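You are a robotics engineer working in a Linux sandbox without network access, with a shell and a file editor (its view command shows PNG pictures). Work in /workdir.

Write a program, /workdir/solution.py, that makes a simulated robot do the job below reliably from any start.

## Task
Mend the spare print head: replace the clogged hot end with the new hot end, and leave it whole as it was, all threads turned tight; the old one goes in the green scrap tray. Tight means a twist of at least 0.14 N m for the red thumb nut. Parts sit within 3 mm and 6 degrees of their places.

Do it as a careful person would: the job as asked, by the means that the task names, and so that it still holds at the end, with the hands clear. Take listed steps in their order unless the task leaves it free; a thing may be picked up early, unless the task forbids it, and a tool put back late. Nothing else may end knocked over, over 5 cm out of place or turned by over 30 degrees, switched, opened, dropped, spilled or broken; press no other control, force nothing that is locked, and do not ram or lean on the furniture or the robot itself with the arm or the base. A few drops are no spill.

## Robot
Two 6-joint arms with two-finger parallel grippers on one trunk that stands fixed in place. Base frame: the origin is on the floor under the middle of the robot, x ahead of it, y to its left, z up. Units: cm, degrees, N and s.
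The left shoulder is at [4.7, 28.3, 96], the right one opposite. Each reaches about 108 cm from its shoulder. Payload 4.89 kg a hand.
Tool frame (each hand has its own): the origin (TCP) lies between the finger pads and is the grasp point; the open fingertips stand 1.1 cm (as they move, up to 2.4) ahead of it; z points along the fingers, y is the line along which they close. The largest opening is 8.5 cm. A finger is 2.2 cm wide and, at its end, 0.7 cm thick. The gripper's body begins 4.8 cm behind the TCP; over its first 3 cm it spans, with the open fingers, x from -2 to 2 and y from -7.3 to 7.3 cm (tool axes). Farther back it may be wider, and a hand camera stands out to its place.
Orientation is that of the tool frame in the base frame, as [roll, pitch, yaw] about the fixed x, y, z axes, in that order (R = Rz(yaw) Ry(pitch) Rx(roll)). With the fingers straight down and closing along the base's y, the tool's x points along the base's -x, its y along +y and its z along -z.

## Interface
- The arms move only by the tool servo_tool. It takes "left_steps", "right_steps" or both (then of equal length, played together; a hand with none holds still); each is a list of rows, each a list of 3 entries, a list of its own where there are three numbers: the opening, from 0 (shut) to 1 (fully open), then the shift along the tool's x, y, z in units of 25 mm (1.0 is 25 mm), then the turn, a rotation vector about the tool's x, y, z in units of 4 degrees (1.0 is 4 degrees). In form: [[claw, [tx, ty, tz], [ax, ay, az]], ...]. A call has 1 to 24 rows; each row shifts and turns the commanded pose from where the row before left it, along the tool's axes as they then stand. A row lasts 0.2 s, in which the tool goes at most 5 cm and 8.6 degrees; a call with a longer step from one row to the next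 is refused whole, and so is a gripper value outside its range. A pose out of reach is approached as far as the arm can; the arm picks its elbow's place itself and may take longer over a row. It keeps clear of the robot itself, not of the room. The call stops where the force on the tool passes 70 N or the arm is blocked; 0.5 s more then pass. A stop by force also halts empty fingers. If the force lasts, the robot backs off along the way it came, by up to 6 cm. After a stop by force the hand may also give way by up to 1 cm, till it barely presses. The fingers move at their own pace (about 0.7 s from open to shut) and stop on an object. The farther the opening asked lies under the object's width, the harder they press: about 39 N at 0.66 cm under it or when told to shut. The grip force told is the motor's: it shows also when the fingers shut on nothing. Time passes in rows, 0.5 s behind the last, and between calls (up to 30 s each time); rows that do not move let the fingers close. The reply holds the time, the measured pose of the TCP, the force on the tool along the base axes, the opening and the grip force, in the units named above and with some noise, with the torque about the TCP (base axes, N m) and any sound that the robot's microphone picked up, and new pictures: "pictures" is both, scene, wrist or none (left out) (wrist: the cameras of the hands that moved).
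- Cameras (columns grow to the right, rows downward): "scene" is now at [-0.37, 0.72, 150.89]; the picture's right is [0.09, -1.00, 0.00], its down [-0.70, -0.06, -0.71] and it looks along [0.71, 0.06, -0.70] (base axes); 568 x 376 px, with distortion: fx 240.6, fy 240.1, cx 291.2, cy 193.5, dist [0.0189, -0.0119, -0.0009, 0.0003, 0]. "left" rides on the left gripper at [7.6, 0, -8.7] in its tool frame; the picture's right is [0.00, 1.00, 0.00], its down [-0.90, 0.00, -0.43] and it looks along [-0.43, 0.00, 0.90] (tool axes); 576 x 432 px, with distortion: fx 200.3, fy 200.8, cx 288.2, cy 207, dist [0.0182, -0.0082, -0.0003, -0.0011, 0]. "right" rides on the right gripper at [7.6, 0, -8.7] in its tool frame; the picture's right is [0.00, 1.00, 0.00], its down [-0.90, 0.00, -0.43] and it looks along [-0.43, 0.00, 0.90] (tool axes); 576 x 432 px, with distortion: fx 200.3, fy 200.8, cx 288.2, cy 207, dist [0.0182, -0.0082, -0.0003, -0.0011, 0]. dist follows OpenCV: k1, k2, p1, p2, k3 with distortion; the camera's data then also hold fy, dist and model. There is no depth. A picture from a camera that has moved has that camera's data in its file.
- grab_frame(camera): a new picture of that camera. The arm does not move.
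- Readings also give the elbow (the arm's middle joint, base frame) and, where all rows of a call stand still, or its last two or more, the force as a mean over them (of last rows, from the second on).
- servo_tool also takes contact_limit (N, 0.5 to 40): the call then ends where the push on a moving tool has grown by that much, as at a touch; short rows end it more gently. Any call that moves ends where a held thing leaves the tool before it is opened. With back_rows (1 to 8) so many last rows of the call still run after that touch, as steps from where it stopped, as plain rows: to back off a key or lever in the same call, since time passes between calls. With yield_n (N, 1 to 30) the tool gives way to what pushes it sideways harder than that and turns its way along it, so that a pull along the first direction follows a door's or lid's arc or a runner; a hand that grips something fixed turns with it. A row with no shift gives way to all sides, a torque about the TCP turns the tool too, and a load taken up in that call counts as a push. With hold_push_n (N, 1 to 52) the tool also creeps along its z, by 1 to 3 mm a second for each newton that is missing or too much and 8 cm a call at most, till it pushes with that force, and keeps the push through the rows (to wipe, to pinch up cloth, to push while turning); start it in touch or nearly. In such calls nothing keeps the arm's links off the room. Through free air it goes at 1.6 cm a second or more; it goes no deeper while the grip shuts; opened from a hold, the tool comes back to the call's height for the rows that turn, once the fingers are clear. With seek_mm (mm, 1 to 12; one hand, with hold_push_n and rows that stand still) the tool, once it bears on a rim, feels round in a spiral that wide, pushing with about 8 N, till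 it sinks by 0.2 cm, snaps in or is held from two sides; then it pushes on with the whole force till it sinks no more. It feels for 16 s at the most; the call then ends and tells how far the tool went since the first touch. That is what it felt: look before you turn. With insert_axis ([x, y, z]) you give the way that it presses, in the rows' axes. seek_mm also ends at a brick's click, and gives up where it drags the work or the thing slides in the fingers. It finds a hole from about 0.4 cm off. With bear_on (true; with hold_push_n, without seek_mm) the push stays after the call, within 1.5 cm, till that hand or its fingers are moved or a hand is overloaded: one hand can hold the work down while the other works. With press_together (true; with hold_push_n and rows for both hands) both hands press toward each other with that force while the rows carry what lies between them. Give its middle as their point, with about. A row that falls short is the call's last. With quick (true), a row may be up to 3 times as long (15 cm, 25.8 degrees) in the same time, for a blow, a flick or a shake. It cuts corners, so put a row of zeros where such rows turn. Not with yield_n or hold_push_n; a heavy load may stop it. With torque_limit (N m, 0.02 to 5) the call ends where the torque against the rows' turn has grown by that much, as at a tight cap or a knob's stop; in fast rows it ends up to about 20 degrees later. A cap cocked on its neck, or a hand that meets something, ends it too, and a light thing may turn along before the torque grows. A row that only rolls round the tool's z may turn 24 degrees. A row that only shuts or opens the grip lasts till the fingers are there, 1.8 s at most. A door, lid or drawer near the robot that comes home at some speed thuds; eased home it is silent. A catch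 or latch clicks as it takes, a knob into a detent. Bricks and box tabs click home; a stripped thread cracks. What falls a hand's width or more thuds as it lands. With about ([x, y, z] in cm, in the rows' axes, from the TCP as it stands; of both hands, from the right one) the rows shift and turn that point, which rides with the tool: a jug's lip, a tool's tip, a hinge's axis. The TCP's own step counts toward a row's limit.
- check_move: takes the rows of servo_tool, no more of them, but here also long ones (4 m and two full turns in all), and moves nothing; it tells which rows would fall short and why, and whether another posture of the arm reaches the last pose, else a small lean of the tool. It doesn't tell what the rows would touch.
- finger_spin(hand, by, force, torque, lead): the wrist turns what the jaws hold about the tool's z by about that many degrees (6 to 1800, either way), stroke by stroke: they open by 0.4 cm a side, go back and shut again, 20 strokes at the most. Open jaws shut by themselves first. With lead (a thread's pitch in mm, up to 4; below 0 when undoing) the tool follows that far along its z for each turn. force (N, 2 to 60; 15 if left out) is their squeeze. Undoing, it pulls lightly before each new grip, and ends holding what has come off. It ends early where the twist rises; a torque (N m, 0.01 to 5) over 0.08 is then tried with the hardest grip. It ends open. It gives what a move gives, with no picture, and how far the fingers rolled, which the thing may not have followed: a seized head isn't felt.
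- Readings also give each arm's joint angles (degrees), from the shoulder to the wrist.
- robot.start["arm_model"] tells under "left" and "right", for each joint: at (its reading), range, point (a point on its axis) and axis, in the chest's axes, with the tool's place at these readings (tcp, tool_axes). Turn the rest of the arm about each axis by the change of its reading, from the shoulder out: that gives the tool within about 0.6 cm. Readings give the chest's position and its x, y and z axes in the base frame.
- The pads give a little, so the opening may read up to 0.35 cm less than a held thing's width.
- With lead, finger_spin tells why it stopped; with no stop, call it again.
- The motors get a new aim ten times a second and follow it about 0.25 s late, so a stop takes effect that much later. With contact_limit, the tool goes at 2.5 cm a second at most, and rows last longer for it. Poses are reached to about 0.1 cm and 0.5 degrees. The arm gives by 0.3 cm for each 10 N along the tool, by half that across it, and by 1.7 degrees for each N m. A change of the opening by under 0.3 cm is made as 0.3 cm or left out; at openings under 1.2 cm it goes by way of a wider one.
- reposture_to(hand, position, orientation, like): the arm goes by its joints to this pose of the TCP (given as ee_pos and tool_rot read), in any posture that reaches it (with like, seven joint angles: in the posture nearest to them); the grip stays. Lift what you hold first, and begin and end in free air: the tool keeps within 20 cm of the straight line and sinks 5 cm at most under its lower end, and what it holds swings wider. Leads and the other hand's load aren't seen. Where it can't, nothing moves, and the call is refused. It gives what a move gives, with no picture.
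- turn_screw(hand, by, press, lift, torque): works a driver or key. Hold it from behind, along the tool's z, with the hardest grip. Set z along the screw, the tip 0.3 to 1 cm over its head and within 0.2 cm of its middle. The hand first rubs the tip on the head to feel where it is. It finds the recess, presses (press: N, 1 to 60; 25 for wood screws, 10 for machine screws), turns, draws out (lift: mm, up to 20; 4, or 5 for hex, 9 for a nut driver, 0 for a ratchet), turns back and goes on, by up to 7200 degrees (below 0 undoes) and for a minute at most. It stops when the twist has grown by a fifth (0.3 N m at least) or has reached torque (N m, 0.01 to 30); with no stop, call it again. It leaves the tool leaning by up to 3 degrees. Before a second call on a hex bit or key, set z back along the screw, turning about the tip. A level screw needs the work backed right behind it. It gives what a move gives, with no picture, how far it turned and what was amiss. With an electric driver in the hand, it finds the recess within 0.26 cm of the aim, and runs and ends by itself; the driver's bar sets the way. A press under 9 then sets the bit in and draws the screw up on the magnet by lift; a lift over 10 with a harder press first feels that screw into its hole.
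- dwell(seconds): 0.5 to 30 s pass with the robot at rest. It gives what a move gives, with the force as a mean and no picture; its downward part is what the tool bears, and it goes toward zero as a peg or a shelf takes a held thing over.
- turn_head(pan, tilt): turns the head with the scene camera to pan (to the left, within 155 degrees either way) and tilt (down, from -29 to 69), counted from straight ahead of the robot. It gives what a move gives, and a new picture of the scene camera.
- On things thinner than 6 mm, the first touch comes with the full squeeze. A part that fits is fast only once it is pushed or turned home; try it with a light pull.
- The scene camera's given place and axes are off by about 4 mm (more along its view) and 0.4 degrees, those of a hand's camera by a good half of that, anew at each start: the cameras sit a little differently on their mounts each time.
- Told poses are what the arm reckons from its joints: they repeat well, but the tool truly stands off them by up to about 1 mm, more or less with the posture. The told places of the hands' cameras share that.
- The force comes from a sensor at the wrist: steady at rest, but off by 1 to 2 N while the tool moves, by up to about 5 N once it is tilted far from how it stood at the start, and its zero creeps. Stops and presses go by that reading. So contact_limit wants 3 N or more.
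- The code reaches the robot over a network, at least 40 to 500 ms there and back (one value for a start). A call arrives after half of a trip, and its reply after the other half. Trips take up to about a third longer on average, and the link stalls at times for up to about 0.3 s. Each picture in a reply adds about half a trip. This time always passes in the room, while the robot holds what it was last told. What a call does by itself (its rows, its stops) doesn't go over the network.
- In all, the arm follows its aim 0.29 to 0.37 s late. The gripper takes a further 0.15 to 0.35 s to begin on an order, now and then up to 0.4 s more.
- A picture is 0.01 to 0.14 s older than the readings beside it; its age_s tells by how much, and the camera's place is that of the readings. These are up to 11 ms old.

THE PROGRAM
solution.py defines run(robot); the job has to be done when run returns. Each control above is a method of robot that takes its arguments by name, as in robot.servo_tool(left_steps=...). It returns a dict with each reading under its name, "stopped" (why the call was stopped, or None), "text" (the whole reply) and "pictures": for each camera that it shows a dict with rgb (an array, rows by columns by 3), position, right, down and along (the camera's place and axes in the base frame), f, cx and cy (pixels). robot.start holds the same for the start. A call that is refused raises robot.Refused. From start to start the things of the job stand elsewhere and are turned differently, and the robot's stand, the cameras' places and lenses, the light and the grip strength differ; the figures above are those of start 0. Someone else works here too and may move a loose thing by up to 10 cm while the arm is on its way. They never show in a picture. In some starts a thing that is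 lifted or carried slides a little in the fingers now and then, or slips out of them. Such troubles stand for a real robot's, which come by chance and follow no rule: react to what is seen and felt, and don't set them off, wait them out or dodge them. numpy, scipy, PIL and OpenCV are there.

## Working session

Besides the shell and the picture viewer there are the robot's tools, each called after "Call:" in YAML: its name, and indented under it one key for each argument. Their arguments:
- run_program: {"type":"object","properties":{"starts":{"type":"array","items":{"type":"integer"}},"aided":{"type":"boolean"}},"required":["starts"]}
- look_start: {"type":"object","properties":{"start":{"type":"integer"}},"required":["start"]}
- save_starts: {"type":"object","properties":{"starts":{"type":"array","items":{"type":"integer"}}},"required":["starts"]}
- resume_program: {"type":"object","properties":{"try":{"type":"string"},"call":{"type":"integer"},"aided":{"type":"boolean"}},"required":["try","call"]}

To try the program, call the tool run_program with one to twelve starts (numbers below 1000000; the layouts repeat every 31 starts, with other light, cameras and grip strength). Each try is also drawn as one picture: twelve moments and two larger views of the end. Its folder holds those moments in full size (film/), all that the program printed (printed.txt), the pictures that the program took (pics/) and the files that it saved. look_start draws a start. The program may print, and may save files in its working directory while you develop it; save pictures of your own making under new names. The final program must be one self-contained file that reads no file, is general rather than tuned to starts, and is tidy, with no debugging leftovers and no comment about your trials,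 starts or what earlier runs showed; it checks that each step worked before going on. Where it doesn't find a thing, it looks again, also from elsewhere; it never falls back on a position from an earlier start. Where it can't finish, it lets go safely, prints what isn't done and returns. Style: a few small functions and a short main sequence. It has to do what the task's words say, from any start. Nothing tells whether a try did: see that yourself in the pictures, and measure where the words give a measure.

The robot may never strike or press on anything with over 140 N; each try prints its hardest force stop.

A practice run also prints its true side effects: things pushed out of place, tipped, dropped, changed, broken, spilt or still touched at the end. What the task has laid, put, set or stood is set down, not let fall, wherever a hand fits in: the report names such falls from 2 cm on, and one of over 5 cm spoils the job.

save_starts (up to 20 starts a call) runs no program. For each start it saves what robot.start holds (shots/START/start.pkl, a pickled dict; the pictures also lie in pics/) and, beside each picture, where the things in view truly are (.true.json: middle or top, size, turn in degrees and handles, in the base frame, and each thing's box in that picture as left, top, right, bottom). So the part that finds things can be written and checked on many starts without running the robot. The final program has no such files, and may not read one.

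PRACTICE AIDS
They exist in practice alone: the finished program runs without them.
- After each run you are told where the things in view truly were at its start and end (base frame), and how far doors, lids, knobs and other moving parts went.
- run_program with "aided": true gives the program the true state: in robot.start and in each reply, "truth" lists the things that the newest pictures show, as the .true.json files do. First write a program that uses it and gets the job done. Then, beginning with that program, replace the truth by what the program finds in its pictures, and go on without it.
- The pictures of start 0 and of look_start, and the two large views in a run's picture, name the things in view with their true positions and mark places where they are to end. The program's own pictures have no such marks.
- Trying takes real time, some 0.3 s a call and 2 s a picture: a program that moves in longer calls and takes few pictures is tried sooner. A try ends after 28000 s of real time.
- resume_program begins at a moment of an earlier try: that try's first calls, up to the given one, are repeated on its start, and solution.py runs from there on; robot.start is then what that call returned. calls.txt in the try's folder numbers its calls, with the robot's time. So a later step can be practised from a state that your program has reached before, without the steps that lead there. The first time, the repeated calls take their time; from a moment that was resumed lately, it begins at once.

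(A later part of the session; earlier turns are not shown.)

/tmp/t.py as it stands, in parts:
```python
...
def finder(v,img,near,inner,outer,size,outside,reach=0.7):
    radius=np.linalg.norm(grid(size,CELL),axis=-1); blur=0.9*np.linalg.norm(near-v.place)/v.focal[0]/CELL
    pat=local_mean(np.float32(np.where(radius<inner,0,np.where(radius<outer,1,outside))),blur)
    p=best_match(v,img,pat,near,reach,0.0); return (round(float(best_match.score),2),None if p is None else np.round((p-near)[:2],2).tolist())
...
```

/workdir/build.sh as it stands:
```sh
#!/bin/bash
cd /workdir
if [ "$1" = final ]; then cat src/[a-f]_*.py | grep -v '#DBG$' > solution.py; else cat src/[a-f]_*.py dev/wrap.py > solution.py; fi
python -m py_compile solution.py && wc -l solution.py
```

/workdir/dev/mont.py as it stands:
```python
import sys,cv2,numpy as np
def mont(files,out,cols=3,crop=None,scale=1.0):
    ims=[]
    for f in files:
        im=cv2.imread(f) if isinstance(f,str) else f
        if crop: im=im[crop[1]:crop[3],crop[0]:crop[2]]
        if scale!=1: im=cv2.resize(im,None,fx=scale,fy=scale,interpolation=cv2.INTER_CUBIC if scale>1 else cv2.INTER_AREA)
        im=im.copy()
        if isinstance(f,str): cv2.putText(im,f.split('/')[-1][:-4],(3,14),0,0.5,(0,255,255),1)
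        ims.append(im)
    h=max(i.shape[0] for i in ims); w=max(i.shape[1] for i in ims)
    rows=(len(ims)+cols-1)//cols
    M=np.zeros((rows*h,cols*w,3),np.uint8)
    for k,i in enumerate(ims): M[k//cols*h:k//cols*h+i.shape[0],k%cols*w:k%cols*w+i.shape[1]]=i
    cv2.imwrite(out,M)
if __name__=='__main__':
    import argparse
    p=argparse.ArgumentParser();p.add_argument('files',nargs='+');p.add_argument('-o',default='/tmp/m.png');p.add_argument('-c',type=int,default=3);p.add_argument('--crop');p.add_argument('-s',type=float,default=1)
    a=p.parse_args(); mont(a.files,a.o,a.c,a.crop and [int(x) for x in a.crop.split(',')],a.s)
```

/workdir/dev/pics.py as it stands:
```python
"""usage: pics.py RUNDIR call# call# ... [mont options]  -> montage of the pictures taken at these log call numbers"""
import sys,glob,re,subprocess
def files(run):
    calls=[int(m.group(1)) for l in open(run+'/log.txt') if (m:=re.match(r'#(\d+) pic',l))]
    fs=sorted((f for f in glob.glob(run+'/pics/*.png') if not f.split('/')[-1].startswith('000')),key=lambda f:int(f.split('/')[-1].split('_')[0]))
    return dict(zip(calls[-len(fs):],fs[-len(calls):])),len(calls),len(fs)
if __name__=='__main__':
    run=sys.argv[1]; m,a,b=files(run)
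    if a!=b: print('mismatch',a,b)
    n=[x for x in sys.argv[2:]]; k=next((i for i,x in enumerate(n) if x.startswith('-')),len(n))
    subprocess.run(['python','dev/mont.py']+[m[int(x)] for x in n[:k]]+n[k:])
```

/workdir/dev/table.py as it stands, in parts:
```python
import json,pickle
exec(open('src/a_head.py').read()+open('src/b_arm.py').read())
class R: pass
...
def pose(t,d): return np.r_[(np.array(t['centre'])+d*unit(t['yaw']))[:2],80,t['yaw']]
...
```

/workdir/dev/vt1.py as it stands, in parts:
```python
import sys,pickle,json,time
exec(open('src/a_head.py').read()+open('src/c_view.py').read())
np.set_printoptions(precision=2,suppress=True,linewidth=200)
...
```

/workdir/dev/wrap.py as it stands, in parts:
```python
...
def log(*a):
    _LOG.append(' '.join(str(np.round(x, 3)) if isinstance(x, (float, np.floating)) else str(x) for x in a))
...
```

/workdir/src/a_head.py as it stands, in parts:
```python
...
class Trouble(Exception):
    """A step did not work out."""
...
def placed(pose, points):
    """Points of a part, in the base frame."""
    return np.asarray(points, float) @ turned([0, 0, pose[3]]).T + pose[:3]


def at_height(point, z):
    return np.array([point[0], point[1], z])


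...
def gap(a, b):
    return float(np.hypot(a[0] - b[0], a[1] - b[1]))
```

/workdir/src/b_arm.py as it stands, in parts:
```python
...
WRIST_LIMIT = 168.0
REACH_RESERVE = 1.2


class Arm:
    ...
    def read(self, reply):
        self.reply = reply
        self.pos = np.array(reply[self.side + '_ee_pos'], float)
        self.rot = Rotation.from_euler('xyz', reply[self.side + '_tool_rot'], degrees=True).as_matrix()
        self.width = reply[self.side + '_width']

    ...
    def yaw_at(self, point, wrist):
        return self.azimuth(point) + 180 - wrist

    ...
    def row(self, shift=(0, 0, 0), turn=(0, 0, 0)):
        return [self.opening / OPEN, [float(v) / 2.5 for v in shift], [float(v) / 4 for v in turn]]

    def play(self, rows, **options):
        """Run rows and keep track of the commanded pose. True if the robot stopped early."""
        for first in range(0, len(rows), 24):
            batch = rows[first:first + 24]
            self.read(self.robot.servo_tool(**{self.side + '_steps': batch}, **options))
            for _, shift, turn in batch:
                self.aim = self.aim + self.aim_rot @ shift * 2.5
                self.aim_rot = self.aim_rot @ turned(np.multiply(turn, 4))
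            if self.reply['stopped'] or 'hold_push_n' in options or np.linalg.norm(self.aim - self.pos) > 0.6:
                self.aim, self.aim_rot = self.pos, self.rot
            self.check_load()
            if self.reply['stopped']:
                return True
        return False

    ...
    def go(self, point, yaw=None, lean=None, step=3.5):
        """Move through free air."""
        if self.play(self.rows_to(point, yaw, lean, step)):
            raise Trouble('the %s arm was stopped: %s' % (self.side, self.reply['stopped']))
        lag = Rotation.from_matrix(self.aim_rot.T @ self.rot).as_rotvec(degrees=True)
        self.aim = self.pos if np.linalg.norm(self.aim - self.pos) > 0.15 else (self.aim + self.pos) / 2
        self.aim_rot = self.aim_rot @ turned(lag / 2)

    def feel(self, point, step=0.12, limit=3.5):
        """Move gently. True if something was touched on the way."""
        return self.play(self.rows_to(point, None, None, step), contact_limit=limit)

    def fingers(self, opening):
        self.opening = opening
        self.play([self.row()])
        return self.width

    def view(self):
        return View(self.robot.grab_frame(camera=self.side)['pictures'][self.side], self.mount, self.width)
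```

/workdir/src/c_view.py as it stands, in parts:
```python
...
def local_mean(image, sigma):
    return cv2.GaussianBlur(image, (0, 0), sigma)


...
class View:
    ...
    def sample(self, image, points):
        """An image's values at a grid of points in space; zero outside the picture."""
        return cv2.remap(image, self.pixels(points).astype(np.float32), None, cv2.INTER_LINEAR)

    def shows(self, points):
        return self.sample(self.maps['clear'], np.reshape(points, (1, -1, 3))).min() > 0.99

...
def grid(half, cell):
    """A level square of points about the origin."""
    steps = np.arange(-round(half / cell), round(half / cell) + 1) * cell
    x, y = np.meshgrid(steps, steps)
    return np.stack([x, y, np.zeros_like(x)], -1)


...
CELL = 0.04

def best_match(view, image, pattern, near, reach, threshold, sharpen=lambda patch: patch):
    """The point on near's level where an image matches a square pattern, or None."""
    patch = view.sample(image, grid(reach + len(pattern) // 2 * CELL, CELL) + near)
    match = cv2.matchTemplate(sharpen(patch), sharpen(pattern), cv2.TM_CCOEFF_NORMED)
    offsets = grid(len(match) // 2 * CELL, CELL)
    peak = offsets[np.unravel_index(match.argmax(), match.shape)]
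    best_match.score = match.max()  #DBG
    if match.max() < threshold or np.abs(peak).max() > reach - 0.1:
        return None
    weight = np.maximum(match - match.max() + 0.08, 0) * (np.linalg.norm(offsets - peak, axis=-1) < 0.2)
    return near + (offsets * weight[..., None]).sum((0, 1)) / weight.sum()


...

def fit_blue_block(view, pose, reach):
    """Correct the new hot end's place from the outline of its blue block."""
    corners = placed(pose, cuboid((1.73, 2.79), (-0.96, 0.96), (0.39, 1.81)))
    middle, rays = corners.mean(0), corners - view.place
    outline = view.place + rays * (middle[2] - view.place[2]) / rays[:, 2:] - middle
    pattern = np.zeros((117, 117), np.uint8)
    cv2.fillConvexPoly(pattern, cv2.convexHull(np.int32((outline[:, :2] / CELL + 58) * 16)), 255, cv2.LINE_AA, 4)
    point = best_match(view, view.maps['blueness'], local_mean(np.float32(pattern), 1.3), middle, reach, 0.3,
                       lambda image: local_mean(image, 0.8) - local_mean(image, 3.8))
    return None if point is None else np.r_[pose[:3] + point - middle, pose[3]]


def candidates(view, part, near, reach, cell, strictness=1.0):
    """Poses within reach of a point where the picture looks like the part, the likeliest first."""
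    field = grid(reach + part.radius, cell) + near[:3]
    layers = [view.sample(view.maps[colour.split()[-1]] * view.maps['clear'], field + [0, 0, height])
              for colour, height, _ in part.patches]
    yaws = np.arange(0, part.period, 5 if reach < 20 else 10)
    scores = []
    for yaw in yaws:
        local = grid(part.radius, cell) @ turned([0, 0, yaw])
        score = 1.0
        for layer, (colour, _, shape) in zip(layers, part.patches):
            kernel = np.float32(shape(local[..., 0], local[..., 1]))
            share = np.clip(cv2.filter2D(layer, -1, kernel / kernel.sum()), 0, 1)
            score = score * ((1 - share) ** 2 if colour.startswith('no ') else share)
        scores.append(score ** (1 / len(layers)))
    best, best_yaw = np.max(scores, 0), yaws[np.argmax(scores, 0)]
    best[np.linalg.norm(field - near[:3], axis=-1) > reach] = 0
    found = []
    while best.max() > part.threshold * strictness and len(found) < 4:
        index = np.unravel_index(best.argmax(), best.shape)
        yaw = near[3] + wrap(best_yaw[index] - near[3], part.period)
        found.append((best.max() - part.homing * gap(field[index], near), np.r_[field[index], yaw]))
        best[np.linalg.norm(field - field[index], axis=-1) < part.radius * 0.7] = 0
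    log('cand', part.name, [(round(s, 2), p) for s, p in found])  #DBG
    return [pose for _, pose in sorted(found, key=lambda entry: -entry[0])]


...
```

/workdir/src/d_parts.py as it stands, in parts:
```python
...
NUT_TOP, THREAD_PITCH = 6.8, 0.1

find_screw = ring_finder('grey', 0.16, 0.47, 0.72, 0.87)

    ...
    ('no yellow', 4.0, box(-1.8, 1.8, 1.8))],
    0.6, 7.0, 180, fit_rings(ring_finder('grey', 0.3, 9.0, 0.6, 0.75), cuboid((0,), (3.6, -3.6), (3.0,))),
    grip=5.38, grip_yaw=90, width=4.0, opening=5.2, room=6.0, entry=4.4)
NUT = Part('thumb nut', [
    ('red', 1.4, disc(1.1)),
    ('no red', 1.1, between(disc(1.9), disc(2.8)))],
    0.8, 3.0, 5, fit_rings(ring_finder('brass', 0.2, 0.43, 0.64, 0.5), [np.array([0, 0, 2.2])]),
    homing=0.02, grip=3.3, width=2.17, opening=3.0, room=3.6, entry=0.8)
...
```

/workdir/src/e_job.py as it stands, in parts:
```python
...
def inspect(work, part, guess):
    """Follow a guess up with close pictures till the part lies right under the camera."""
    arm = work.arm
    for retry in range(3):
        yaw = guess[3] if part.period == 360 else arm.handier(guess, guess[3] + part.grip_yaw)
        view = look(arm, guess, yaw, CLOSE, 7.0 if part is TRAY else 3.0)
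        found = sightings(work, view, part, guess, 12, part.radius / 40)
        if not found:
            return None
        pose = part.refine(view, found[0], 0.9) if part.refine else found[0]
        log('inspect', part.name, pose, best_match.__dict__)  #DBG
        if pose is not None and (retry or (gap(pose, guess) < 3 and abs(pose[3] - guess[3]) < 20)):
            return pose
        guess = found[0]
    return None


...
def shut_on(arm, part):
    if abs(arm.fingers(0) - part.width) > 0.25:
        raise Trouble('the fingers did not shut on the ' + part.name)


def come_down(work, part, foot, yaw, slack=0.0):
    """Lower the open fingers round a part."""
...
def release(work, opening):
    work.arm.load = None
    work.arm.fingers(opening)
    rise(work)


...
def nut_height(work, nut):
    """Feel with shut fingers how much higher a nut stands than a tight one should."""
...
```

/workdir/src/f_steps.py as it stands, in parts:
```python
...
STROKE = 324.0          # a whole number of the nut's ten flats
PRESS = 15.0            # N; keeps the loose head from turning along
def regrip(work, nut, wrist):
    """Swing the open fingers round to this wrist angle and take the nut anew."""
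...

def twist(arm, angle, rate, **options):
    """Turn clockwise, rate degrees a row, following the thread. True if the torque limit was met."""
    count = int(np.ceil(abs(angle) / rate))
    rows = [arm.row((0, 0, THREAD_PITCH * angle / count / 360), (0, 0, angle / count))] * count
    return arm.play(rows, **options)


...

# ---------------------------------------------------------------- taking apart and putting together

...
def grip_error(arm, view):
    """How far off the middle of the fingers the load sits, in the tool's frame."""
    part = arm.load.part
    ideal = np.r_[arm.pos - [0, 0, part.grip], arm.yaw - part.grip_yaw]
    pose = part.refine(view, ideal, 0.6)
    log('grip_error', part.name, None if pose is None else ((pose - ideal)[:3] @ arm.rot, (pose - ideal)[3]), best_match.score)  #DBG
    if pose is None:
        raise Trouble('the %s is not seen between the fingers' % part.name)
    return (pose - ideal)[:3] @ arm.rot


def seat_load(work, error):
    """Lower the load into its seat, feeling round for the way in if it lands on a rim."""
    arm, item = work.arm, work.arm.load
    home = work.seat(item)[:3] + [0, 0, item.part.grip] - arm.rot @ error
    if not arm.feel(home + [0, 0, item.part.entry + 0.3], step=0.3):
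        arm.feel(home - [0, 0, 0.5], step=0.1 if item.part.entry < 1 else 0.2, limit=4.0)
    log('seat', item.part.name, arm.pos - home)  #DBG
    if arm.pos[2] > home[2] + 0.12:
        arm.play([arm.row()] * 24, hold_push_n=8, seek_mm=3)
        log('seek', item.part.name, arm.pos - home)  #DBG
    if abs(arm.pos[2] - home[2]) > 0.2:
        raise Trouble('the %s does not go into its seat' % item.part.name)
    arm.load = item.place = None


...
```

View /tmp/m.png

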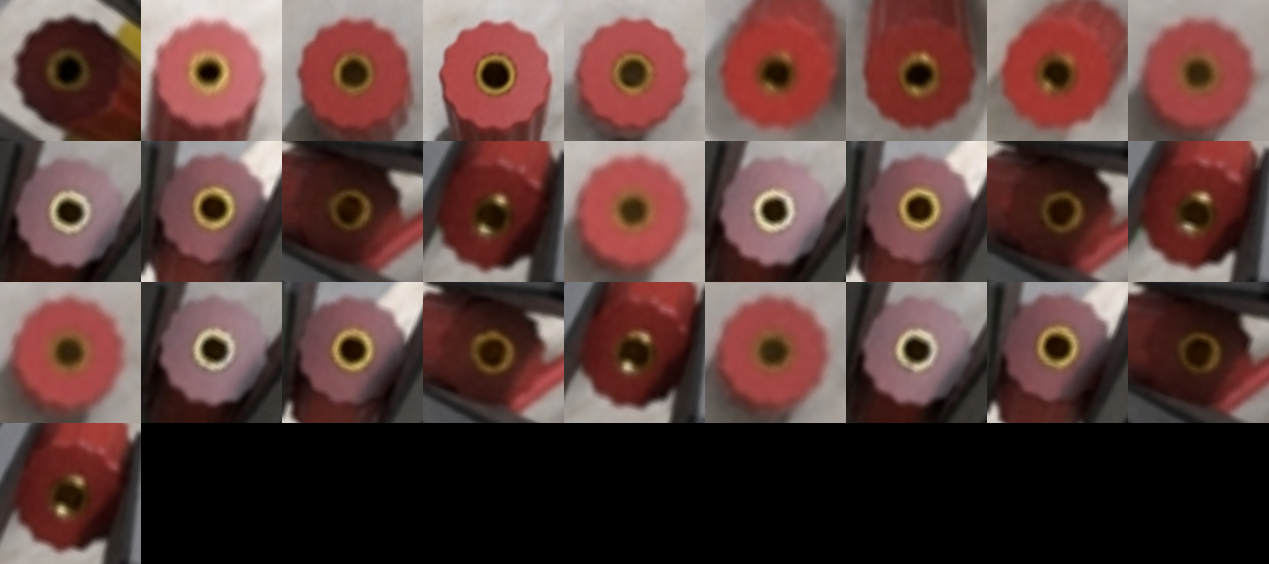

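```bash
cd /workdir; python - <<'EOF'
p='src/c_view.py'; s=open(p).read()
i=s.index('def best_match'); j=s.index('def fit_blue_block')
s=s[:i]+'''def best_match(view, channel, pattern, near, reach, sharpen=lambda patch: patch):
    """How well a picture matches a square pattern on near's level, and where."""
    patch = view.sample(view.maps[channel], grid(reach + len(pattern) // 2 * CELL, CELL) + near)
    match = cv2.matchTemplate(sharpen(patch), sharpen(pattern), cv2.TM_CCOEFF_NORMED)
    offsets = grid(len(match) // 2 * CELL, CELL)
    peak = offsets[np.unravel_index(match.argmax(), match.shape)]
    weight = np.maximum(match - match.max() + 0.08, 0) * (np.linalg.norm(offsets - peak, axis=-1) < 0.2)
    point = near + (offsets * weight[..., None]).sum((0, 1)) / weight.sum()
    best_match.scores = (getattr(best_match, 'scores', []) + [round(float(match.max()), 2)])[-4:]  #DBG
    return match.max() if np.abs(peak).max() < reach - 0.1 else 0.0, point


def ring_finder(size, threshold, *looks):
    """Makes a function that finds the middle of a level ring close to a point.

    Each of the ring's looks is (channel, inner radius, outer radius, value around it).
    """
    def find_ring(view, near, reach):
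        radius = np.linalg.norm(grid(size, CELL), axis=-1)
        blur = 0.9 * np.linalg.norm(near - view.place) / view.focal[0] / CELL
        matches = []
        for channel, inner, outer, around in looks:
            pattern = np.float32(np.select([radius < inner, radius < outer], [0, 1], around))
            matches.append(best_match(view, channel, local_mean(pattern, blur), near, reach))
        score, point = max(matches, key=lambda match: match[0])
        return point if score > threshold and view.shows(point + grid(0.3, 0.3)) else None
    return find_ring


def fit_rings(finder, model):
    """Makes a function that corrects a part's pose from the rings at these points of it."""
    def refine(view, pose, reach):
        pairs = [(mark, finder(view, placed(pose, mark), reach)) for mark in model]
        pairs = [pair for pair in pairs if pair[1] is not None]
        while len(pairs) >= min(2, len(model)):
            marks, seen = np.array(pairs).transpose(1, 0, 2)
            fit = pose.copy()
            if len(pairs) > 1:
                spread = [(points - points.mean(0)) @ [1, 1j, 0] for points in (placed(pose, marks), seen)]
                fit[3] += np.degrees(np.angle(np.vdot(*spread)))
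            fit[:3] += (seen - placed(fit, marks)).mean(0)
            errors = np.linalg.norm(seen - placed(fit, marks), axis=1)
            if errors.max() < (0.22 if len(pairs) != 3 else 0.14):
                return fit
            pairs.pop(errors.argmax())
        return None
    return refine


'''+s[j:]
s=s.replace('''    point = best_match(view, view.maps['blueness'], local_mean(np.float32(pattern), 1.3), middle, reach, 0.3,
                       lambda image: local_mean(image, 0.8) - local_mean(image, 3.8))
    return None if point is None else np.r_[pose[:3] + point - middle, pose[3]]''','''    score, point = best_match(view, 'blueness', local_mean(np.float32(pattern), 1.3), middle, reach,
                              lambda image: local_mean(image, 0.8) - local_mean(image, 3.8))
    return np.r_[pose[:3] + point - middle, pose[3]] if score > 0.3 else None''')
s=s.replace("[(round(s, 2), p) for s, p in found]","[(round(float(s), 2), np.round(p, 1).tolist()) for s, p in found]")
open(p,'w').write(s)

p='src/d_parts.py'; s=open(p).read()
s=s.replace("find_screw = ring_finder('grey', 0.16, 0.47, 0.72, 0.87)","""find_screw = ring_finder(0.72, 0.87, ('grey', 0.16, 0.47, 0))
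find_hole = ring_finder(0.6, 0.75, ('grey', 0.3, 9.0, 1))
find_bore = ring_finder(0.64, 0.55, ('brass', 0.2, 0.43, 0), ('grey', 0.25, 0.43, 0.5))""")
s=s.replace("fit_rings(ring_finder('grey', 0.3, 9.0, 0.6, 0.75), ","fit_rings(find_hole, ")
s=s.replace("fit_rings(ring_finder('brass', 0.2, 0.43, 0.64, 0.5), ","fit_rings(find_bore, ")
open(p,'w').write(s)

p='src/b_arm.py'; s=open(p).read()
s=s.replace("REACH_RESERVE = 1.2\n","REACH_RESERVE = 1.2\nGIVE = np.array([0.03, 0.03, 0.055])    # how far the upright hand yields to each newton\n")
s=s.replace("or 'hold_push_n' in options or np.linalg","or np.linalg")
s=s.replace('''    def fingers(self, opening):''','''    def settle(self, point):
        """Make up for the joints' play till the TCP stands right over a point."""
        for _ in range(4):
            if gap(self.pos, point) < 0.025:
                return
            self.aim = at_height(self.pos, self.aim[2])
            self.go(at_height(point, self.aim[2]))

    def press(self, rows, force, **options):
        """Run rows while pushing along the fingers, then ease off. True if the robot stopped early."""
        stopped = self.play(rows, hold_push_n=force, **options)
        self.aim, self.aim_rot = self.pos - GIVE * self.reply[self.side + '_force'], self.rot
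        self.go(self.pos)
        return stopped

    def fingers(self, opening):''')
open(p,'w').write(s)

p='src/e_job.py'; s=open(p).read()
s=s.replace("best_match.__dict__","getattr(best_match, 'scores', '')")
open(p,'w').write(s)

p='src/f_steps.py'; s=open(p).read()
i=s.index('def twist'); j=s.index('# ---------------------------------------------------------------- taking')
s=s[:i]+'''def turns(arm, angle, rate):
    """Rows that turn clockwise, at most rate degrees each, and follow the thread."""
    count = int(np.ceil(abs(angle) / rate))
    return [arm.row((0, 0, THREAD_PITCH * angle / count / 360), (0, 0, angle / count))] * count


def unscrew(work, nut):
    """Undo a nut till it lifts off its stud."""
    arm, seat = work.arm, work.seat(nut)
    come_down(work, NUT, seat, arm.yaw_at(seat, STROKE / 2))
    shut_on(arm, NUT)
    arm.press(turns(arm, -72, 6), PRESS)
    for stroke in range(12):
        regrip(work, nut, STROKE / 2)
        if arm.play(turns(arm, -STROKE, 23.5), torque_limit=0.1):
            regrip(work, nut, STROKE / 2)
            arm.press(turns(arm, -108, 8), PRESS)
        elif stroke >= 6 and not arm.feel(arm.aim + [0, 0, 1.0], step=0.1, limit=3.0):
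            arm.load, nut.place = nut, work.seat(nut)
            return
    raise Trouble('a thumb nut does not come off')


def tighten(work, nut):
    """Run a nut down, then turn it tight slowly while pressing the head onto the bench."""
    arm = work.arm
    for _ in range(6):
        regrip(work, nut, -STROKE / 2)
        if arm.play(turns(arm, STROKE, 23.5), torque_limit=0.08):
            break
    for rate, limit in ((9, 0.1), (3.5, 0.26)):
        for _ in range(8):
            regrip(work, nut, -STROKE / 2)
            if arm.press(turns(arm, 16 * rate, rate), PRESS, torque_limit=limit):
                break
        else:
            raise Trouble('a thumb nut does not get tight')
    release(work, NUT.opening)
    if abs(nut_height(work, nut)) > 0.15:
        raise Trouble('a thumb nut is not down on the shroud')


'''+s[j:]
s=s.replace("best_match.score)","best_match.scores)")
s=s.replace('''    if not arm.feel(home + [0, 0, item.part.entry + 0.3], step=0.3):
        arm.feel(''','''    if not arm.feel(home + [0, 0, item.part.entry + 0.35], step=0.3):
        arm.settle(home)
        log('settled', arm.pos - home)  #DBG
        arm.feel(''')
s=s.replace("arm.play([arm.row()] * 24, hold_push_n=8, seek_mm=3)","arm.press([arm.row()] * 24, 8, seek_mm=3)")
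open(p,'w').write(s)
EOF
cat > dev/lg.sh <<'EOF'
#!/bin/bash
# usage: lg.sh RUN from to  : compact log between call numbers
grep -v '^cand' /workdir/runs/$1/log.txt | awk -v a=$2 -v b=$3 '/^#/{n=substr($1,2)+0} n>=a&&n<=b' | grep -v "${4:-TRUTH \(fan\|clog\|nuts\)}" | sed "s/stopped in row/STOP/; s/(\(right\|left\) hand)//; s/: the force on the tool changed.*/ force/; s/{.contact_limit.: /cl/; s/np.float64//g; s/array//g" | cut -c1-${W:-200}
EOF
cat > dev/sum.sh <<'EOF'
#!/bin/bash
for d in "$@"; do echo "== $d"; grep -h '^\(TROUBLE\|calibrate\|drag\|place\|seat\|seek\|nut_height\|slide\|settled\)' $d/log.txt | sed 's/np.float64//g; s/array//g; s/  */ /g' | tr '\n' ';' | cut -c1-${W:-1500}; echo; done
EOF
chmod +x dev/*.sh; ./build.sh
```

```text
1015 solution.py
```

Call:
run_program:
  starts: [0,5,9]
  aided: true

```text
start 0: the program ran to its end; ended at 589 s after 318 calls; force stops 0; side effects: none; picture: runs/022_start0/film.png
truly, at the start (base frame, cm): spare print head middle [74.9, -3.9, 83.0], turned -62.0 degrees; new hot end middle [87.7, -9.8, 81.1], turned 175.0 degrees; fan shroud middle [75.7, -5.4, 83.6], turned -62.0 degrees; red thumb nut middle [72.5, -7.1, 85.7], turned -62.0 degrees; red thumb nut middle [78.8, -3.7, 85.7], turned -62.0 degrees; clogged hot end middle [75.9, -5.9, 83.0], turned -62.0 degrees; green scrap tray top [61.5, 11.3, 80.4], turned -45.0 degrees; cross screwdriver middle [62.9, 46.0, 92.5], turned 39.0 degrees; green scrap tray middle [61.5, 11.3, 81.1], turned -45.0 degrees; red spare gear middle [70.7, 26.2, 80.7], turned -5.0 degrees; blue spare gear middle [77.1, 24.7, 80.7], turned -25.0 degrees; yellow spare gear middle [77.8, 18.4, 80.7], turned -45.0 degrees; yellow filament offcut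 middle [77.9, 29.9, 80.1], turned -37.0 degrees; dryer heat dial middle [88.8, 21.7, 84.2], turned to 0.0 degrees (shut 0.0, open 240.0); wiping cloth middle [45.5, 62.2, 91.3], its own corners [[28.5, 62.5, 91.3], [44.6, 45.6, 91.4], [61.7, 61.8, 91.3], [45.6, 78.6, 91.3]], 100% lying open; printed case lid middle [85.9, 12.4, 80.8], turned -41.0 degrees
truly, at the end (base frame, cm): spare print head middle [74.9, -4.3, 83.0], turned -61.0 degrees; new hot end middle [76.0, -6.3, 83.0], turned -62.0 degrees; fan shroud middle [75.8, -5.7, 83.6], turned -62.0 degrees; red thumb nut middle [62.9, -2.2, 81.1], turned 107.0 degrees; red thumb nut middle [81.4, -15.6, 81.1], turned 77.0 degrees; clogged hot end middle [62.0, 10.9, 81.5], turned -45.0 degrees; green scrap tray top [61.5, 11.3, 80.4], turned -45.0 degrees; cross screwdriver middle [62.9, 46.0, 92.5], turned 39.0 degrees; wiping cloth middle [45.5, 62.2, 91.3], its own corners [[28.5, 62.5, 91.3], [44.6, 45.6, 91.4], [61.7, 61.8, 91.3], [45.6, 78.6, 91.3]], 100% lying open
truly, parts that move: dryer heat dial turns from 0 (shut) to 240 (open) degrees: 0 at the start, 0 to 0 on the way, 0 at the end; dryer start button slides from 0 (shut) to 2 (open) mm: -0 at the start, -0 to -0 on the way, -0 at the end
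screw on: the print head is not where it was
screw on: the print head is not where it was
screw on: the print head is not where it was
screw on: the print head is not where it was
Not done: ['screw_on', 'screw_on']
calls 318 time 589.1 cpu 18

start 5: the program ran to its end; ended at 752 s after 327 calls; force stops 0; side effects: none; picture: runs/022_start5/film.png
truly, at the start (base frame, cm): spare print head middle [87.9, -9.1, 83.0], turned -60.0 degrees; new hot end middle [74.8, -11.8, 81.1], turned 171.0 degrees; fan shroud middle [88.7, -10.5, 83.6], turned -60.0 degrees; red thumb nut middle [85.6, -12.3, 85.7], turned -60.0 degrees; red thumb nut middle [91.9, -8.8, 85.7], turned -60.0 degrees; clogged hot end middle [89.0, -11.1, 83.0], turned -60.0 degrees; green scrap tray top [68.6, 4.3, 80.4], turned -45.0 degrees; cross screwdriver middle [70.0, 38.9, 92.5], turned 39.0 degrees; green scrap tray middle [68.6, 4.3, 81.1], turned -45.0 degrees; red spare gear middle [77.8, 19.1, 80.7], turned -5.0 degrees; blue spare gear middle [84.1, 17.7, 80.7], turned -25.0 degrees; yellow spare gear middle [84.8, 11.3, 80.7], turned -45.0 degrees; yellow filament offcut middle [85.0, 22.8, 80.1], turned -37.0 degrees; wiping cloth middle [52.6, 55.2, 91.3], its own corners [[35.5, 55.4, 91.3], [51.6, 38.6, 91.4], [68.8, 54.8, 91.3], [52.6, 71.6, 91.3]], 100% lying open
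truly, at the end (base frame, cm): spare print head middle [84.2, -11.1, 83.0], turned -60.0 degrees; new hot end middle [85.3, -13.0, 83.0], turned -60.0 degrees; fan shroud middle [85.0, -12.6, 83.6], turned -59.0 degrees; red thumb nut middle [84.8, -23.6, 81.1], turned 119.0 degrees; red thumb nut middle [91.9, -21.4, 81.1], turned 43.0 degrees; clogged hot end middle [68.9, 3.9, 81.5], turned -45.0 degrees; green scrap tray top [68.6, 4.3, 80.4], turned -45.0 degrees; wiping cloth middle [52.6, 55.2, 91.3], its own corners [[35.5, 55.4, 91.3], [51.6, 38.6, 91.4], [68.8, 54.8, 91.3], [52.6, 71.6, 91.3]], 100% lying open; cross screwdriver middle [70.0, 38.9, 92.5], turned 39.0 degrees
truly, parts that move: dryer start button slides from 0 (shut) to 2 (open) mm: -0 at the start, -0 to -0 on the way, -0 at the end; dryer heat dial turns from 0 (shut) to 240 (open) degrees: 0 at the start, 0 to 0 on the way, 0 at the end
screw on: the print head is not where it was
screw on: the print head is not where it was
screw on: the print head is not where it was
screw on: the print head is not where it was
Not done: ['screw_on', 'screw_on']
calls 327 time 751.6 cpu 19

start 9: the program ran to its end; ended at 442 s after 219 calls; force stops 0; side effects: none; picture: runs/022_start9/film.png
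truly, at the start (base frame, cm): spare print head middle [82.6, 3.7, 83.0], turned -50.0 degrees; new hot end middle [95.5, -9.6, 81.1], turned -176.0 degrees; fan shroud middle [83.6, 2.5, 83.6], turned -50.0 degrees; red thumb nut middle [80.9, 0.2, 85.7], turned -50.0 degrees; red thumb nut middle [86.4, 4.8, 85.7], turned -50.0 degrees; green scrap tray top [65.1, 14.8, 80.4], turned -45.0 degrees; cross screwdriver middle [66.5, 49.5, 92.5], turned 39.0 degrees; green scrap tray middle [65.1, 14.8, 81.1], turned -45.0 degrees; red spare gear middle [74.2, 29.7, 80.7], turned -5.0 degrees
truly, at the end (base frame, cm): spare print head middle [82.2, 4.6, 83.0], turned -45.0 degrees; new hot end middle [74.9, -5.5, 81.1], turned 180.0 degrees; fan shroud middle [83.4, 3.4, 83.6], turned -45.0 degrees; red thumb nut middle [77.0, -10.3, 81.1], turned 132.0 degrees; red thumb nut middle [69.9, 2.2, 81.1], turned 129.0 degrees; clogged hot end middle [83.8, 3.0, 83.0], turned -45.0 degrees; green scrap tray top [65.1, 14.8, 80.4], turned -45.0 degrees; cross screwdriver middle [66.5, 49.5, 92.5], turned 39.0 degrees; wiping cloth middle [49.1, 65.8, 91.3], its own corners [[32.0, 66.0, 91.3], [48.1, 49.2, 91.4], [65.2, 65.4, 91.3], [49.1, 82.2, 91.3]], 100% lying open
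truly, parts that move: dryer start button slides from 0 (shut) to 2 (open) mm: -0 at the start, -0 to -0 on the way, -0 at the end; dryer heat dial turns from 0 (shut) to 240 (open) degrees: 0 at the start, 0 to 0 on the way, 0 at the end
take off: there is no free place for the fan shroud
take off: there is no free place for the fan shroud
take off: there is no free place for the fan shroud
take off: there is no free place for the fan shroud
Not done: ['take_off', 'scrap', 'put_on', 'put_on', 'screw_on', 'screw_on']
calls 219 time 442.1 cpu 14
```

```bash
cd /workdir; dev/sum.sh runs/022_start*; grep -n -B6 'TROUBLE' runs/022_start0/log.txt | head -8 | cut -c1-160; grep -B3 -m1 TROUBLE runs/022_start5/log.txt | cut -c1-160;  grep -B8 -m1 TROUBLE runs/022_start9/log.txt | cut -c1-120
```

```text
== runs/022_start0
nut_height -0.01;calibrate 12 [ 0.11 0.28 0.06 -0.23 -0.09 -0.07 -0.24 0.28 -0.03] [0.1 0.15 0.37];place thumb nut [ 80.15 -15.92 79.99] 5.154;place thumb nut [62.83 -2.23 79.99] 3.954;place fan shroud [ 86.78 -22.56 79.99] 6.72;slide [-0.03 -0. 0. ];settled [ 0.03 -0.01 0.55];seat new hot end [ 0.01 -0.03 -0.01];slide [ 0.03 -0.02 0. ];settled [ 0.02 -0.01 4.72];seat fan shroud [ 0.04 0.07 -0.04];TROUBLE the print head is not where it was;place thumb nut [ 81.09 -15.65 79.99] 4.975;TROUBLE the print head is not where it was;place thumb nut [ 80.8 -15.96 79.99] 5.033;TROUBLE the print head is not where it was;place thumb nut [ 80.8 -15.94 79.99] 5.033;TROUBLE the print head is not where it was;place thumb nut [ 81.42 -15.65 79.99] 5.154;

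== runs/022_start5
drag [-3.66 -1.38 0. 0. ];nut_height -0.01;calibrate 12 [ 0.12 0.13 0.33 -0.16 0.18 0.04 -0.28 0.12 0.05] [0.06 0.13 0.23];place thumb nut [ 90.24 -22.14 79.99] 5.033;place thumb nut [ 84.8 -23.59 79.99] 3.895;place fan shroud [ 93.08 -29.93 79.99] 5.699;slide [ 0.01 0.06 -0. ];settled [-0.06 0.04 0.64];seat new hot end [-0.02 0.06 -0.09];slide [ 0. -0.03 -0. ];settled [0.02 0.01 4.69];seat fan shroud [ 0.02 -0.03 0. ];TROUBLE the print head is not where it was;place thumb nut [ 91.86 -21.5 79.99] 4.794;TROUBLE the print head is not where it was;place thumb nut [ 91.87 -21.52 79.99] 4.859;TROUBLE the print head is not where it was;place thumb nut [ 91.88 -21.5 79.99] 4.859;TROUBLE the print head is not where it was;place thumb nut [ 91.88 -21.5 79.99] 4.859;

== runs/022_start9
nut_height 0.02;calibrate 12 [-0.02 -0.07 0.31 -0.05 0.17 0.08 -0. -0.06 -0.02] [0.09 0.17 0.31];place new hot end [75.35 -5.37 80.02] 5.46;place thumb nut [69.94 2.14 80.02] 5.033;place thumb nut [ 77.06 -10.44 80.02] 3.118;drag [-0.54 0.27 0. 0. ];place fan shroud [64.02 3.39 80.02] 3.599;TROUBLE there is no free place for the fan shroud;place fan shroud [64.03 3.42 80.02] 3.599;TROUBLE there is no free place for the fan shroud;place fan shroud [64.04 3.43 80.02] 3.599;TROUBLE there is no free place for the fan shroud;place fan shroud [64.04 3.4 80.02] 3.599;TROUBLE there is no free place for the fan shroud;

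430-#237 t449.0 r n4  [80.14, -15.9, 90.49] [179.9, 0.0, 115.0] j6 74.6 w 2.2 F [-0.1, -0.3, -0.5] Mz -0.03  
431-   TRUTH nuts [((62.9, -2.2, 81.1), 107.0, 0), ((80.2, -15.9, 88.3), 106.0, 0)]
432-#238 t451.1 r n6  [78.88, -4.03, 90.52] [179.9, -0.3, 113.2] j6 84.8 w 2.2 F [0.3, -0.3, -0.3] Mz -0.02  
433-   TRUTH nuts [((62.9, -2.2, 81.1), 107.0, 0), ((78.9, -4.1, 88.3), 105.0, 0)]
434-#239 pic right
435-follow None
436:TROUBLE the print head is not where it was
--
   TRUTH nuts [((84.8, -23.6, 81.1), 119.0, 0), ((88.0, -10.7, 88.4), 117.0, 0)]
#248 pic right
follow None
TROUBLE the print head is not where it was
inspect print head [ 83.52   3.39  80.02 314.57] [0.97, 0.97, 0.98, 0.98]
#188 t394.3 l n8  [83.18, 6.63, 105.96] [-177.2, 0.1, -107.5] j6 88.0 w 8.51 F [0.5, 0.4, 0.0] Mz 0.0  
#189 pic left
#190 t396.5 l n5  [83.8, 3.32, 105.94] [-180.0, 5.8, 162.6] j6 0.2 w 8.51 F [0.2, 0.0, -0.4] Mz 0.02  
#191 pic left
#192 t398.9 l n6  [80.92, 1.13, 106.03] [175.9, 0.1, 72.1] j6 -88.3 w 8.51 F [0.0, 0.1, 0.0] Mz 0.01  
#193 pic left
place fan shroud [64.02  3.39 80.02] 3.599
TROUBLE there is no free place for the fan shroud
```

```bash
cd /workdir; python dev/pics.py runs/022_start0 239 -o /tmp/a.png -c 1; python dev/pics.py runs/022_start9 189 191 193 -o /tmp/b.png -c 3; python - <<'EOF'
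import cv2,numpy as np
a=cv2.imread('/tmp/a.png'); b=cv2.imread('/tmp/b.png')
cv2.imwrite('/tmp/m.png',np.vstack([np.hstack([a,b[:,:576]]),b[:,576:]]))
EOF
```

```text
(no output)
```

View /tmp/m.png

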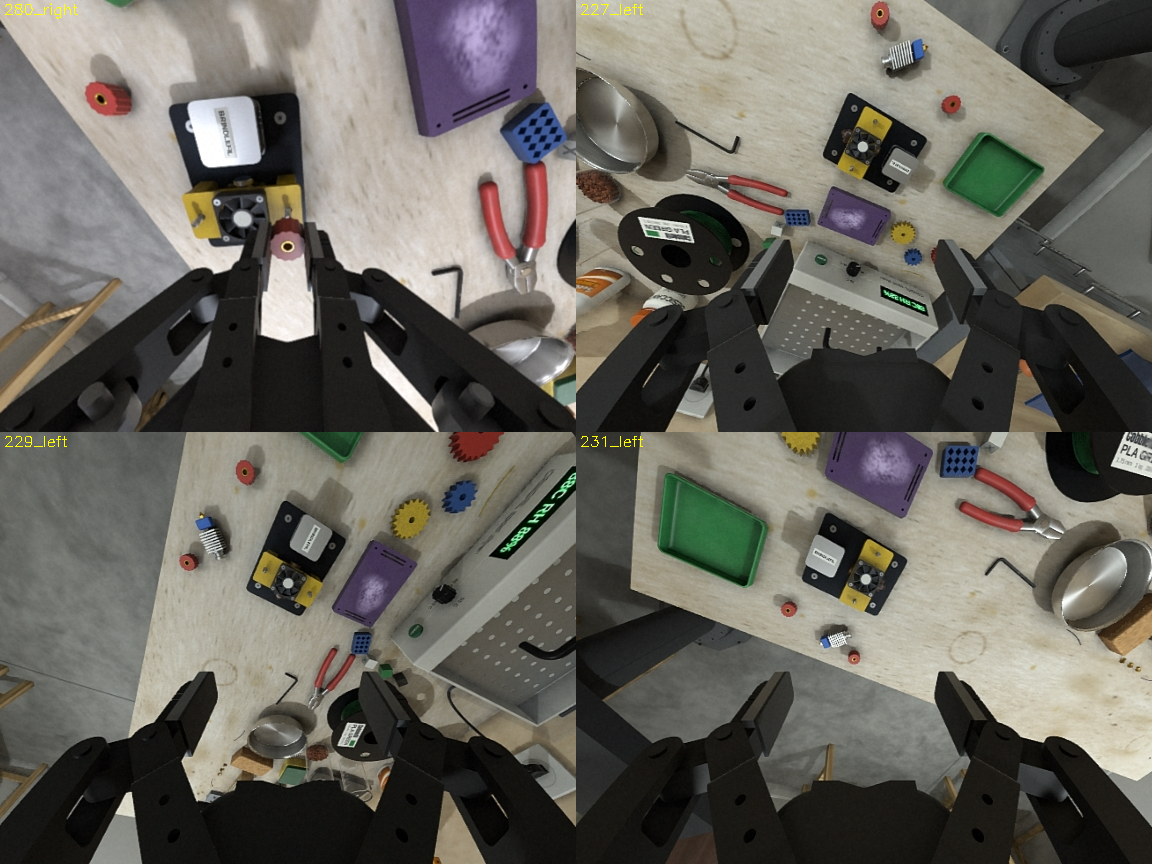

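```bash
cd /workdir; grep -B9 -A3 -m1 '^settled' runs/022_start5/log.txt | grep -v TRUTH | cut -c1-150; n=$(grep -m1 -n 'STEP take_off' runs/022_start9/log.txt | cut -d: -f1); tail -n +$n runs/022_start9/log.txt | grep 'TRUTH spare\|follow\|torque\|hold\|STEP' | sed 's/   TRUTH spare print head .*->/   H/; s/stopped in row/STOP/' | cut -c1-170 | head -90
```

```text
slide [ 0.01  0.06 -0.  ]
#214 t507.5 r n17 {'contact_limit': 3.5} [84.98, -12.51, 85.76] [179.8, 0.0, -59.8] j6 -108.9 w 2.4 F [-0.5, -0.4, 0.6] Mz 0.04  
#215 t508.8 r n1  [84.99, -12.51, 85.76] [179.8, 0.0, -59.8] j6 -108.9 w 2.4 F [-0.5, -0.8, 0.7] Mz 0.04  
#216 t510.2 r n1  [84.99, -12.51, 85.76] [179.8, 0.0, -59.8] j6 -108.9 w 2.4 F [-0.5, -0.5, 0.8] Mz 0.04  
#217 t511.5 r n1  [85.08, -12.57, 85.76] [179.8, 0.0, -59.8] j6 -108.9 w 2.4 F [-0.6, -0.4, 0.6] Mz 0.04  
#218 t512.8 r n1  [84.95, -12.49, 85.73] [179.8, 0.0, -59.8] j6 -108.8 w 2.4 F [-0.1, -0.5, 0.3] Mz 0.02  
settled [-0.06  0.04  0.64]
#219 t516.2 r n12 {'contact_limit': 4.0} [84.99, -12.47, 85.0] [-179.8, 0.1, -59.8] j6 -108.9 w 2.4 F [-0.2, -0.1, 1.4] Mz 0.02 stopped in row 12 (rig
seat new hot end [-0.02  0.06 -0.09]
STEP take_off thumb nut
   H ((82.6, 3.8, 83.0), -50.0, 0)
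#63 t124.3 l n12 {'hold_push_n': 15.0} [86.45, 4.86, 88.5] [179.9, -0.3, 73.9] j6 -90.0 w 2.24 F [-6.2, 6.7, 16.0] Mz -0.04  
   H ((82.6, 3.7, 83.0), -50.0, 0)
follow None
#70 t136.2 l n14 {'torque_limit': 0.1} [86.55, 4.73, 88.6] [179.8, 0.1, -34.2] j6 161.9 w 2.24 F [-0.9, 0.0, -1.4] Mz -0.01  
   H ((82.6, 3.7, 83.0), -49.0, 0)
   H ((82.6, 3.8, 83.0), -49.0, 0)
follow None
   H ((82.6, 3.7, 83.0), -49.0, 0)
#76 t150.3 l n14 {'torque_limit': 0.1} [86.55, 4.76, 88.63] [179.9, -0.1, -34.4] j6 161.7 w 2.24 F [-0.5, -0.4, -1.8] Mz 0.0  
   H ((82.7, 3.8, 83.0), -49.0, 0)
follow None
#82 t164.6 l n14 {'torque_limit': 0.1} [86.5, 4.74, 88.65] [180.0, -0.1, -34.1] j6 162.1 w 2.24 F [-0.3, -0.1, -0.1] Mz -0.02  
   H ((82.7, 3.7, 83.0), -49.0, 0)
follow None
#88 t177.8 l n14 {'torque_limit': 0.1} [86.51, 4.76, 88.65] [-179.8, -0.2, -34.2] j6 162.0 w 2.24 F [-0.4, -0.3, -3.4] Mz 0.02  
   H ((82.8, 3.7, 83.0), -49.0, 0)
follow None
#94 t192.8 l n14 {'torque_limit': 0.1} [86.51, 4.77, 88.67] [-179.9, -0.1, -33.9] j6 162.2 w 2.24 F [0.1, 2.0, -2.2] Mz -0.02  
   H ((82.7, 3.7, 83.0), -49.0, 0)
follow None
#100 t205.8 l n14 {'torque_limit': 0.1} [86.51, 4.73, 88.66] [-179.9, -0.1, -34.2] j6 162.0 w 2.24 F [0.3, 0.5, -0.5] Mz -0.01  
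follow None
#106 t218.8 l n14 {'torque_limit': 0.1} [86.56, 4.79, 88.72] [179.9, 0.0, -34.3] j6 161.8 w 2.24 F [0.4, 0.2, -0.5] Mz 0.01  
STEP take_off thumb nut
   H ((82.8, 3.8, 83.0), -49.0, 0)
   H ((82.3, 4.1, 83.0), -49.0, 0)
   H ((82.2, 4.1, 83.0), -49.0, 0)
#135 t276.6 l n12 {'hold_push_n': 15.0} [80.6, 0.52, 88.51] [-180.0, -0.1, 69.6] j6 -90.4 w 2.21 F [-6.8, 4.0, 14.7] Mz -0.02  
   H ((82.2, 4.0, 83.0), -50.0, 0)
follow [-0.06 -0.03  0.   -0.61]
   H ((82.2, 4.1, 83.0), -50.0, 0)
#142 t289.5 l n14 {'torque_limit': 0.1} [80.57, 0.4, 88.61] [-180.0, -0.3, -37.5] j6 162.6 w 2.21 F [0.0, -3.3, -0.2] Mz -0.01  
follow [0.05 0.03 0.   0.24]
#148 t303.1 l n14 {'torque_limit': 0.1} [80.68, 0.5, 88.61] [179.8, -0.2, -38.0] j6 162.0 w 2.21 F [1.2, 0.5, -1.1] Mz -0.03  
   H ((82.2, 4.2, 83.0), -49.0, 0)
follow [0.   0.17 0.   0.9 ]
#154 t317.0 l n14 {'torque_limit': 0.1} [80.67, 0.58, 88.58] [179.7, -0.2, -38.2] j6 161.7 w 2.21 F [0.6, 0.0, -3.0] Mz -0.01  
   H ((82.2, 4.3, 83.0), -48.0, 0)
follow [0.03 0.11 0.   0.62]
#160 t330.4 l n14 {'torque_limit': 0.1} [80.73, 0.62, 88.67] [179.7, -0.1, -37.7] j6 162.2 w 2.21 F [2.3, -2.9, -0.5] Mz -0.03  
   H ((82.2, 4.4, 83.0), -48.0, 0)
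follow [-0.01  0.08  0.    0.47]
#166 t345.2 l n14 {'torque_limit': 0.1} [80.77, 0.73, 88.54] [179.8, -0.1, -38.2] j6 161.6 w 2.21 F [0.4, 0.8, -2.9] Mz 0.01  
   H ((82.2, 4.5, 83.0), -47.0, 0)
follow [0.05 0.1  0.   0.49]
#172 t360.4 l n14 {'torque_limit': 0.1} [80.94, 0.77, 88.61] [179.6, -0.3, -37.8] j6 161.9 w 2.21 F [1.8, -2.4, -0.6] Mz -0.01  
   H ((82.2, 4.6, 83.0), -46.0, 0)
follow [0.04 0.15 0.   1.38]
#178 t373.4 l n14 {'torque_limit': 0.1} [81.0, 0.8, 88.65] [179.8, -0.3, -37.7] j6 162.0 w 2.21 F [0.9, -2.3, -0.3] Mz 0.01  
   H ((82.3, 4.6, 83.0), -45.0, 0)
   H ((82.2, 4.6, 83.0), -45.0, 0)
STEP take_off fan shroud
STEP take_off fan shroud
STEP take_off fan shroud
STEP take_off fan shroud
```

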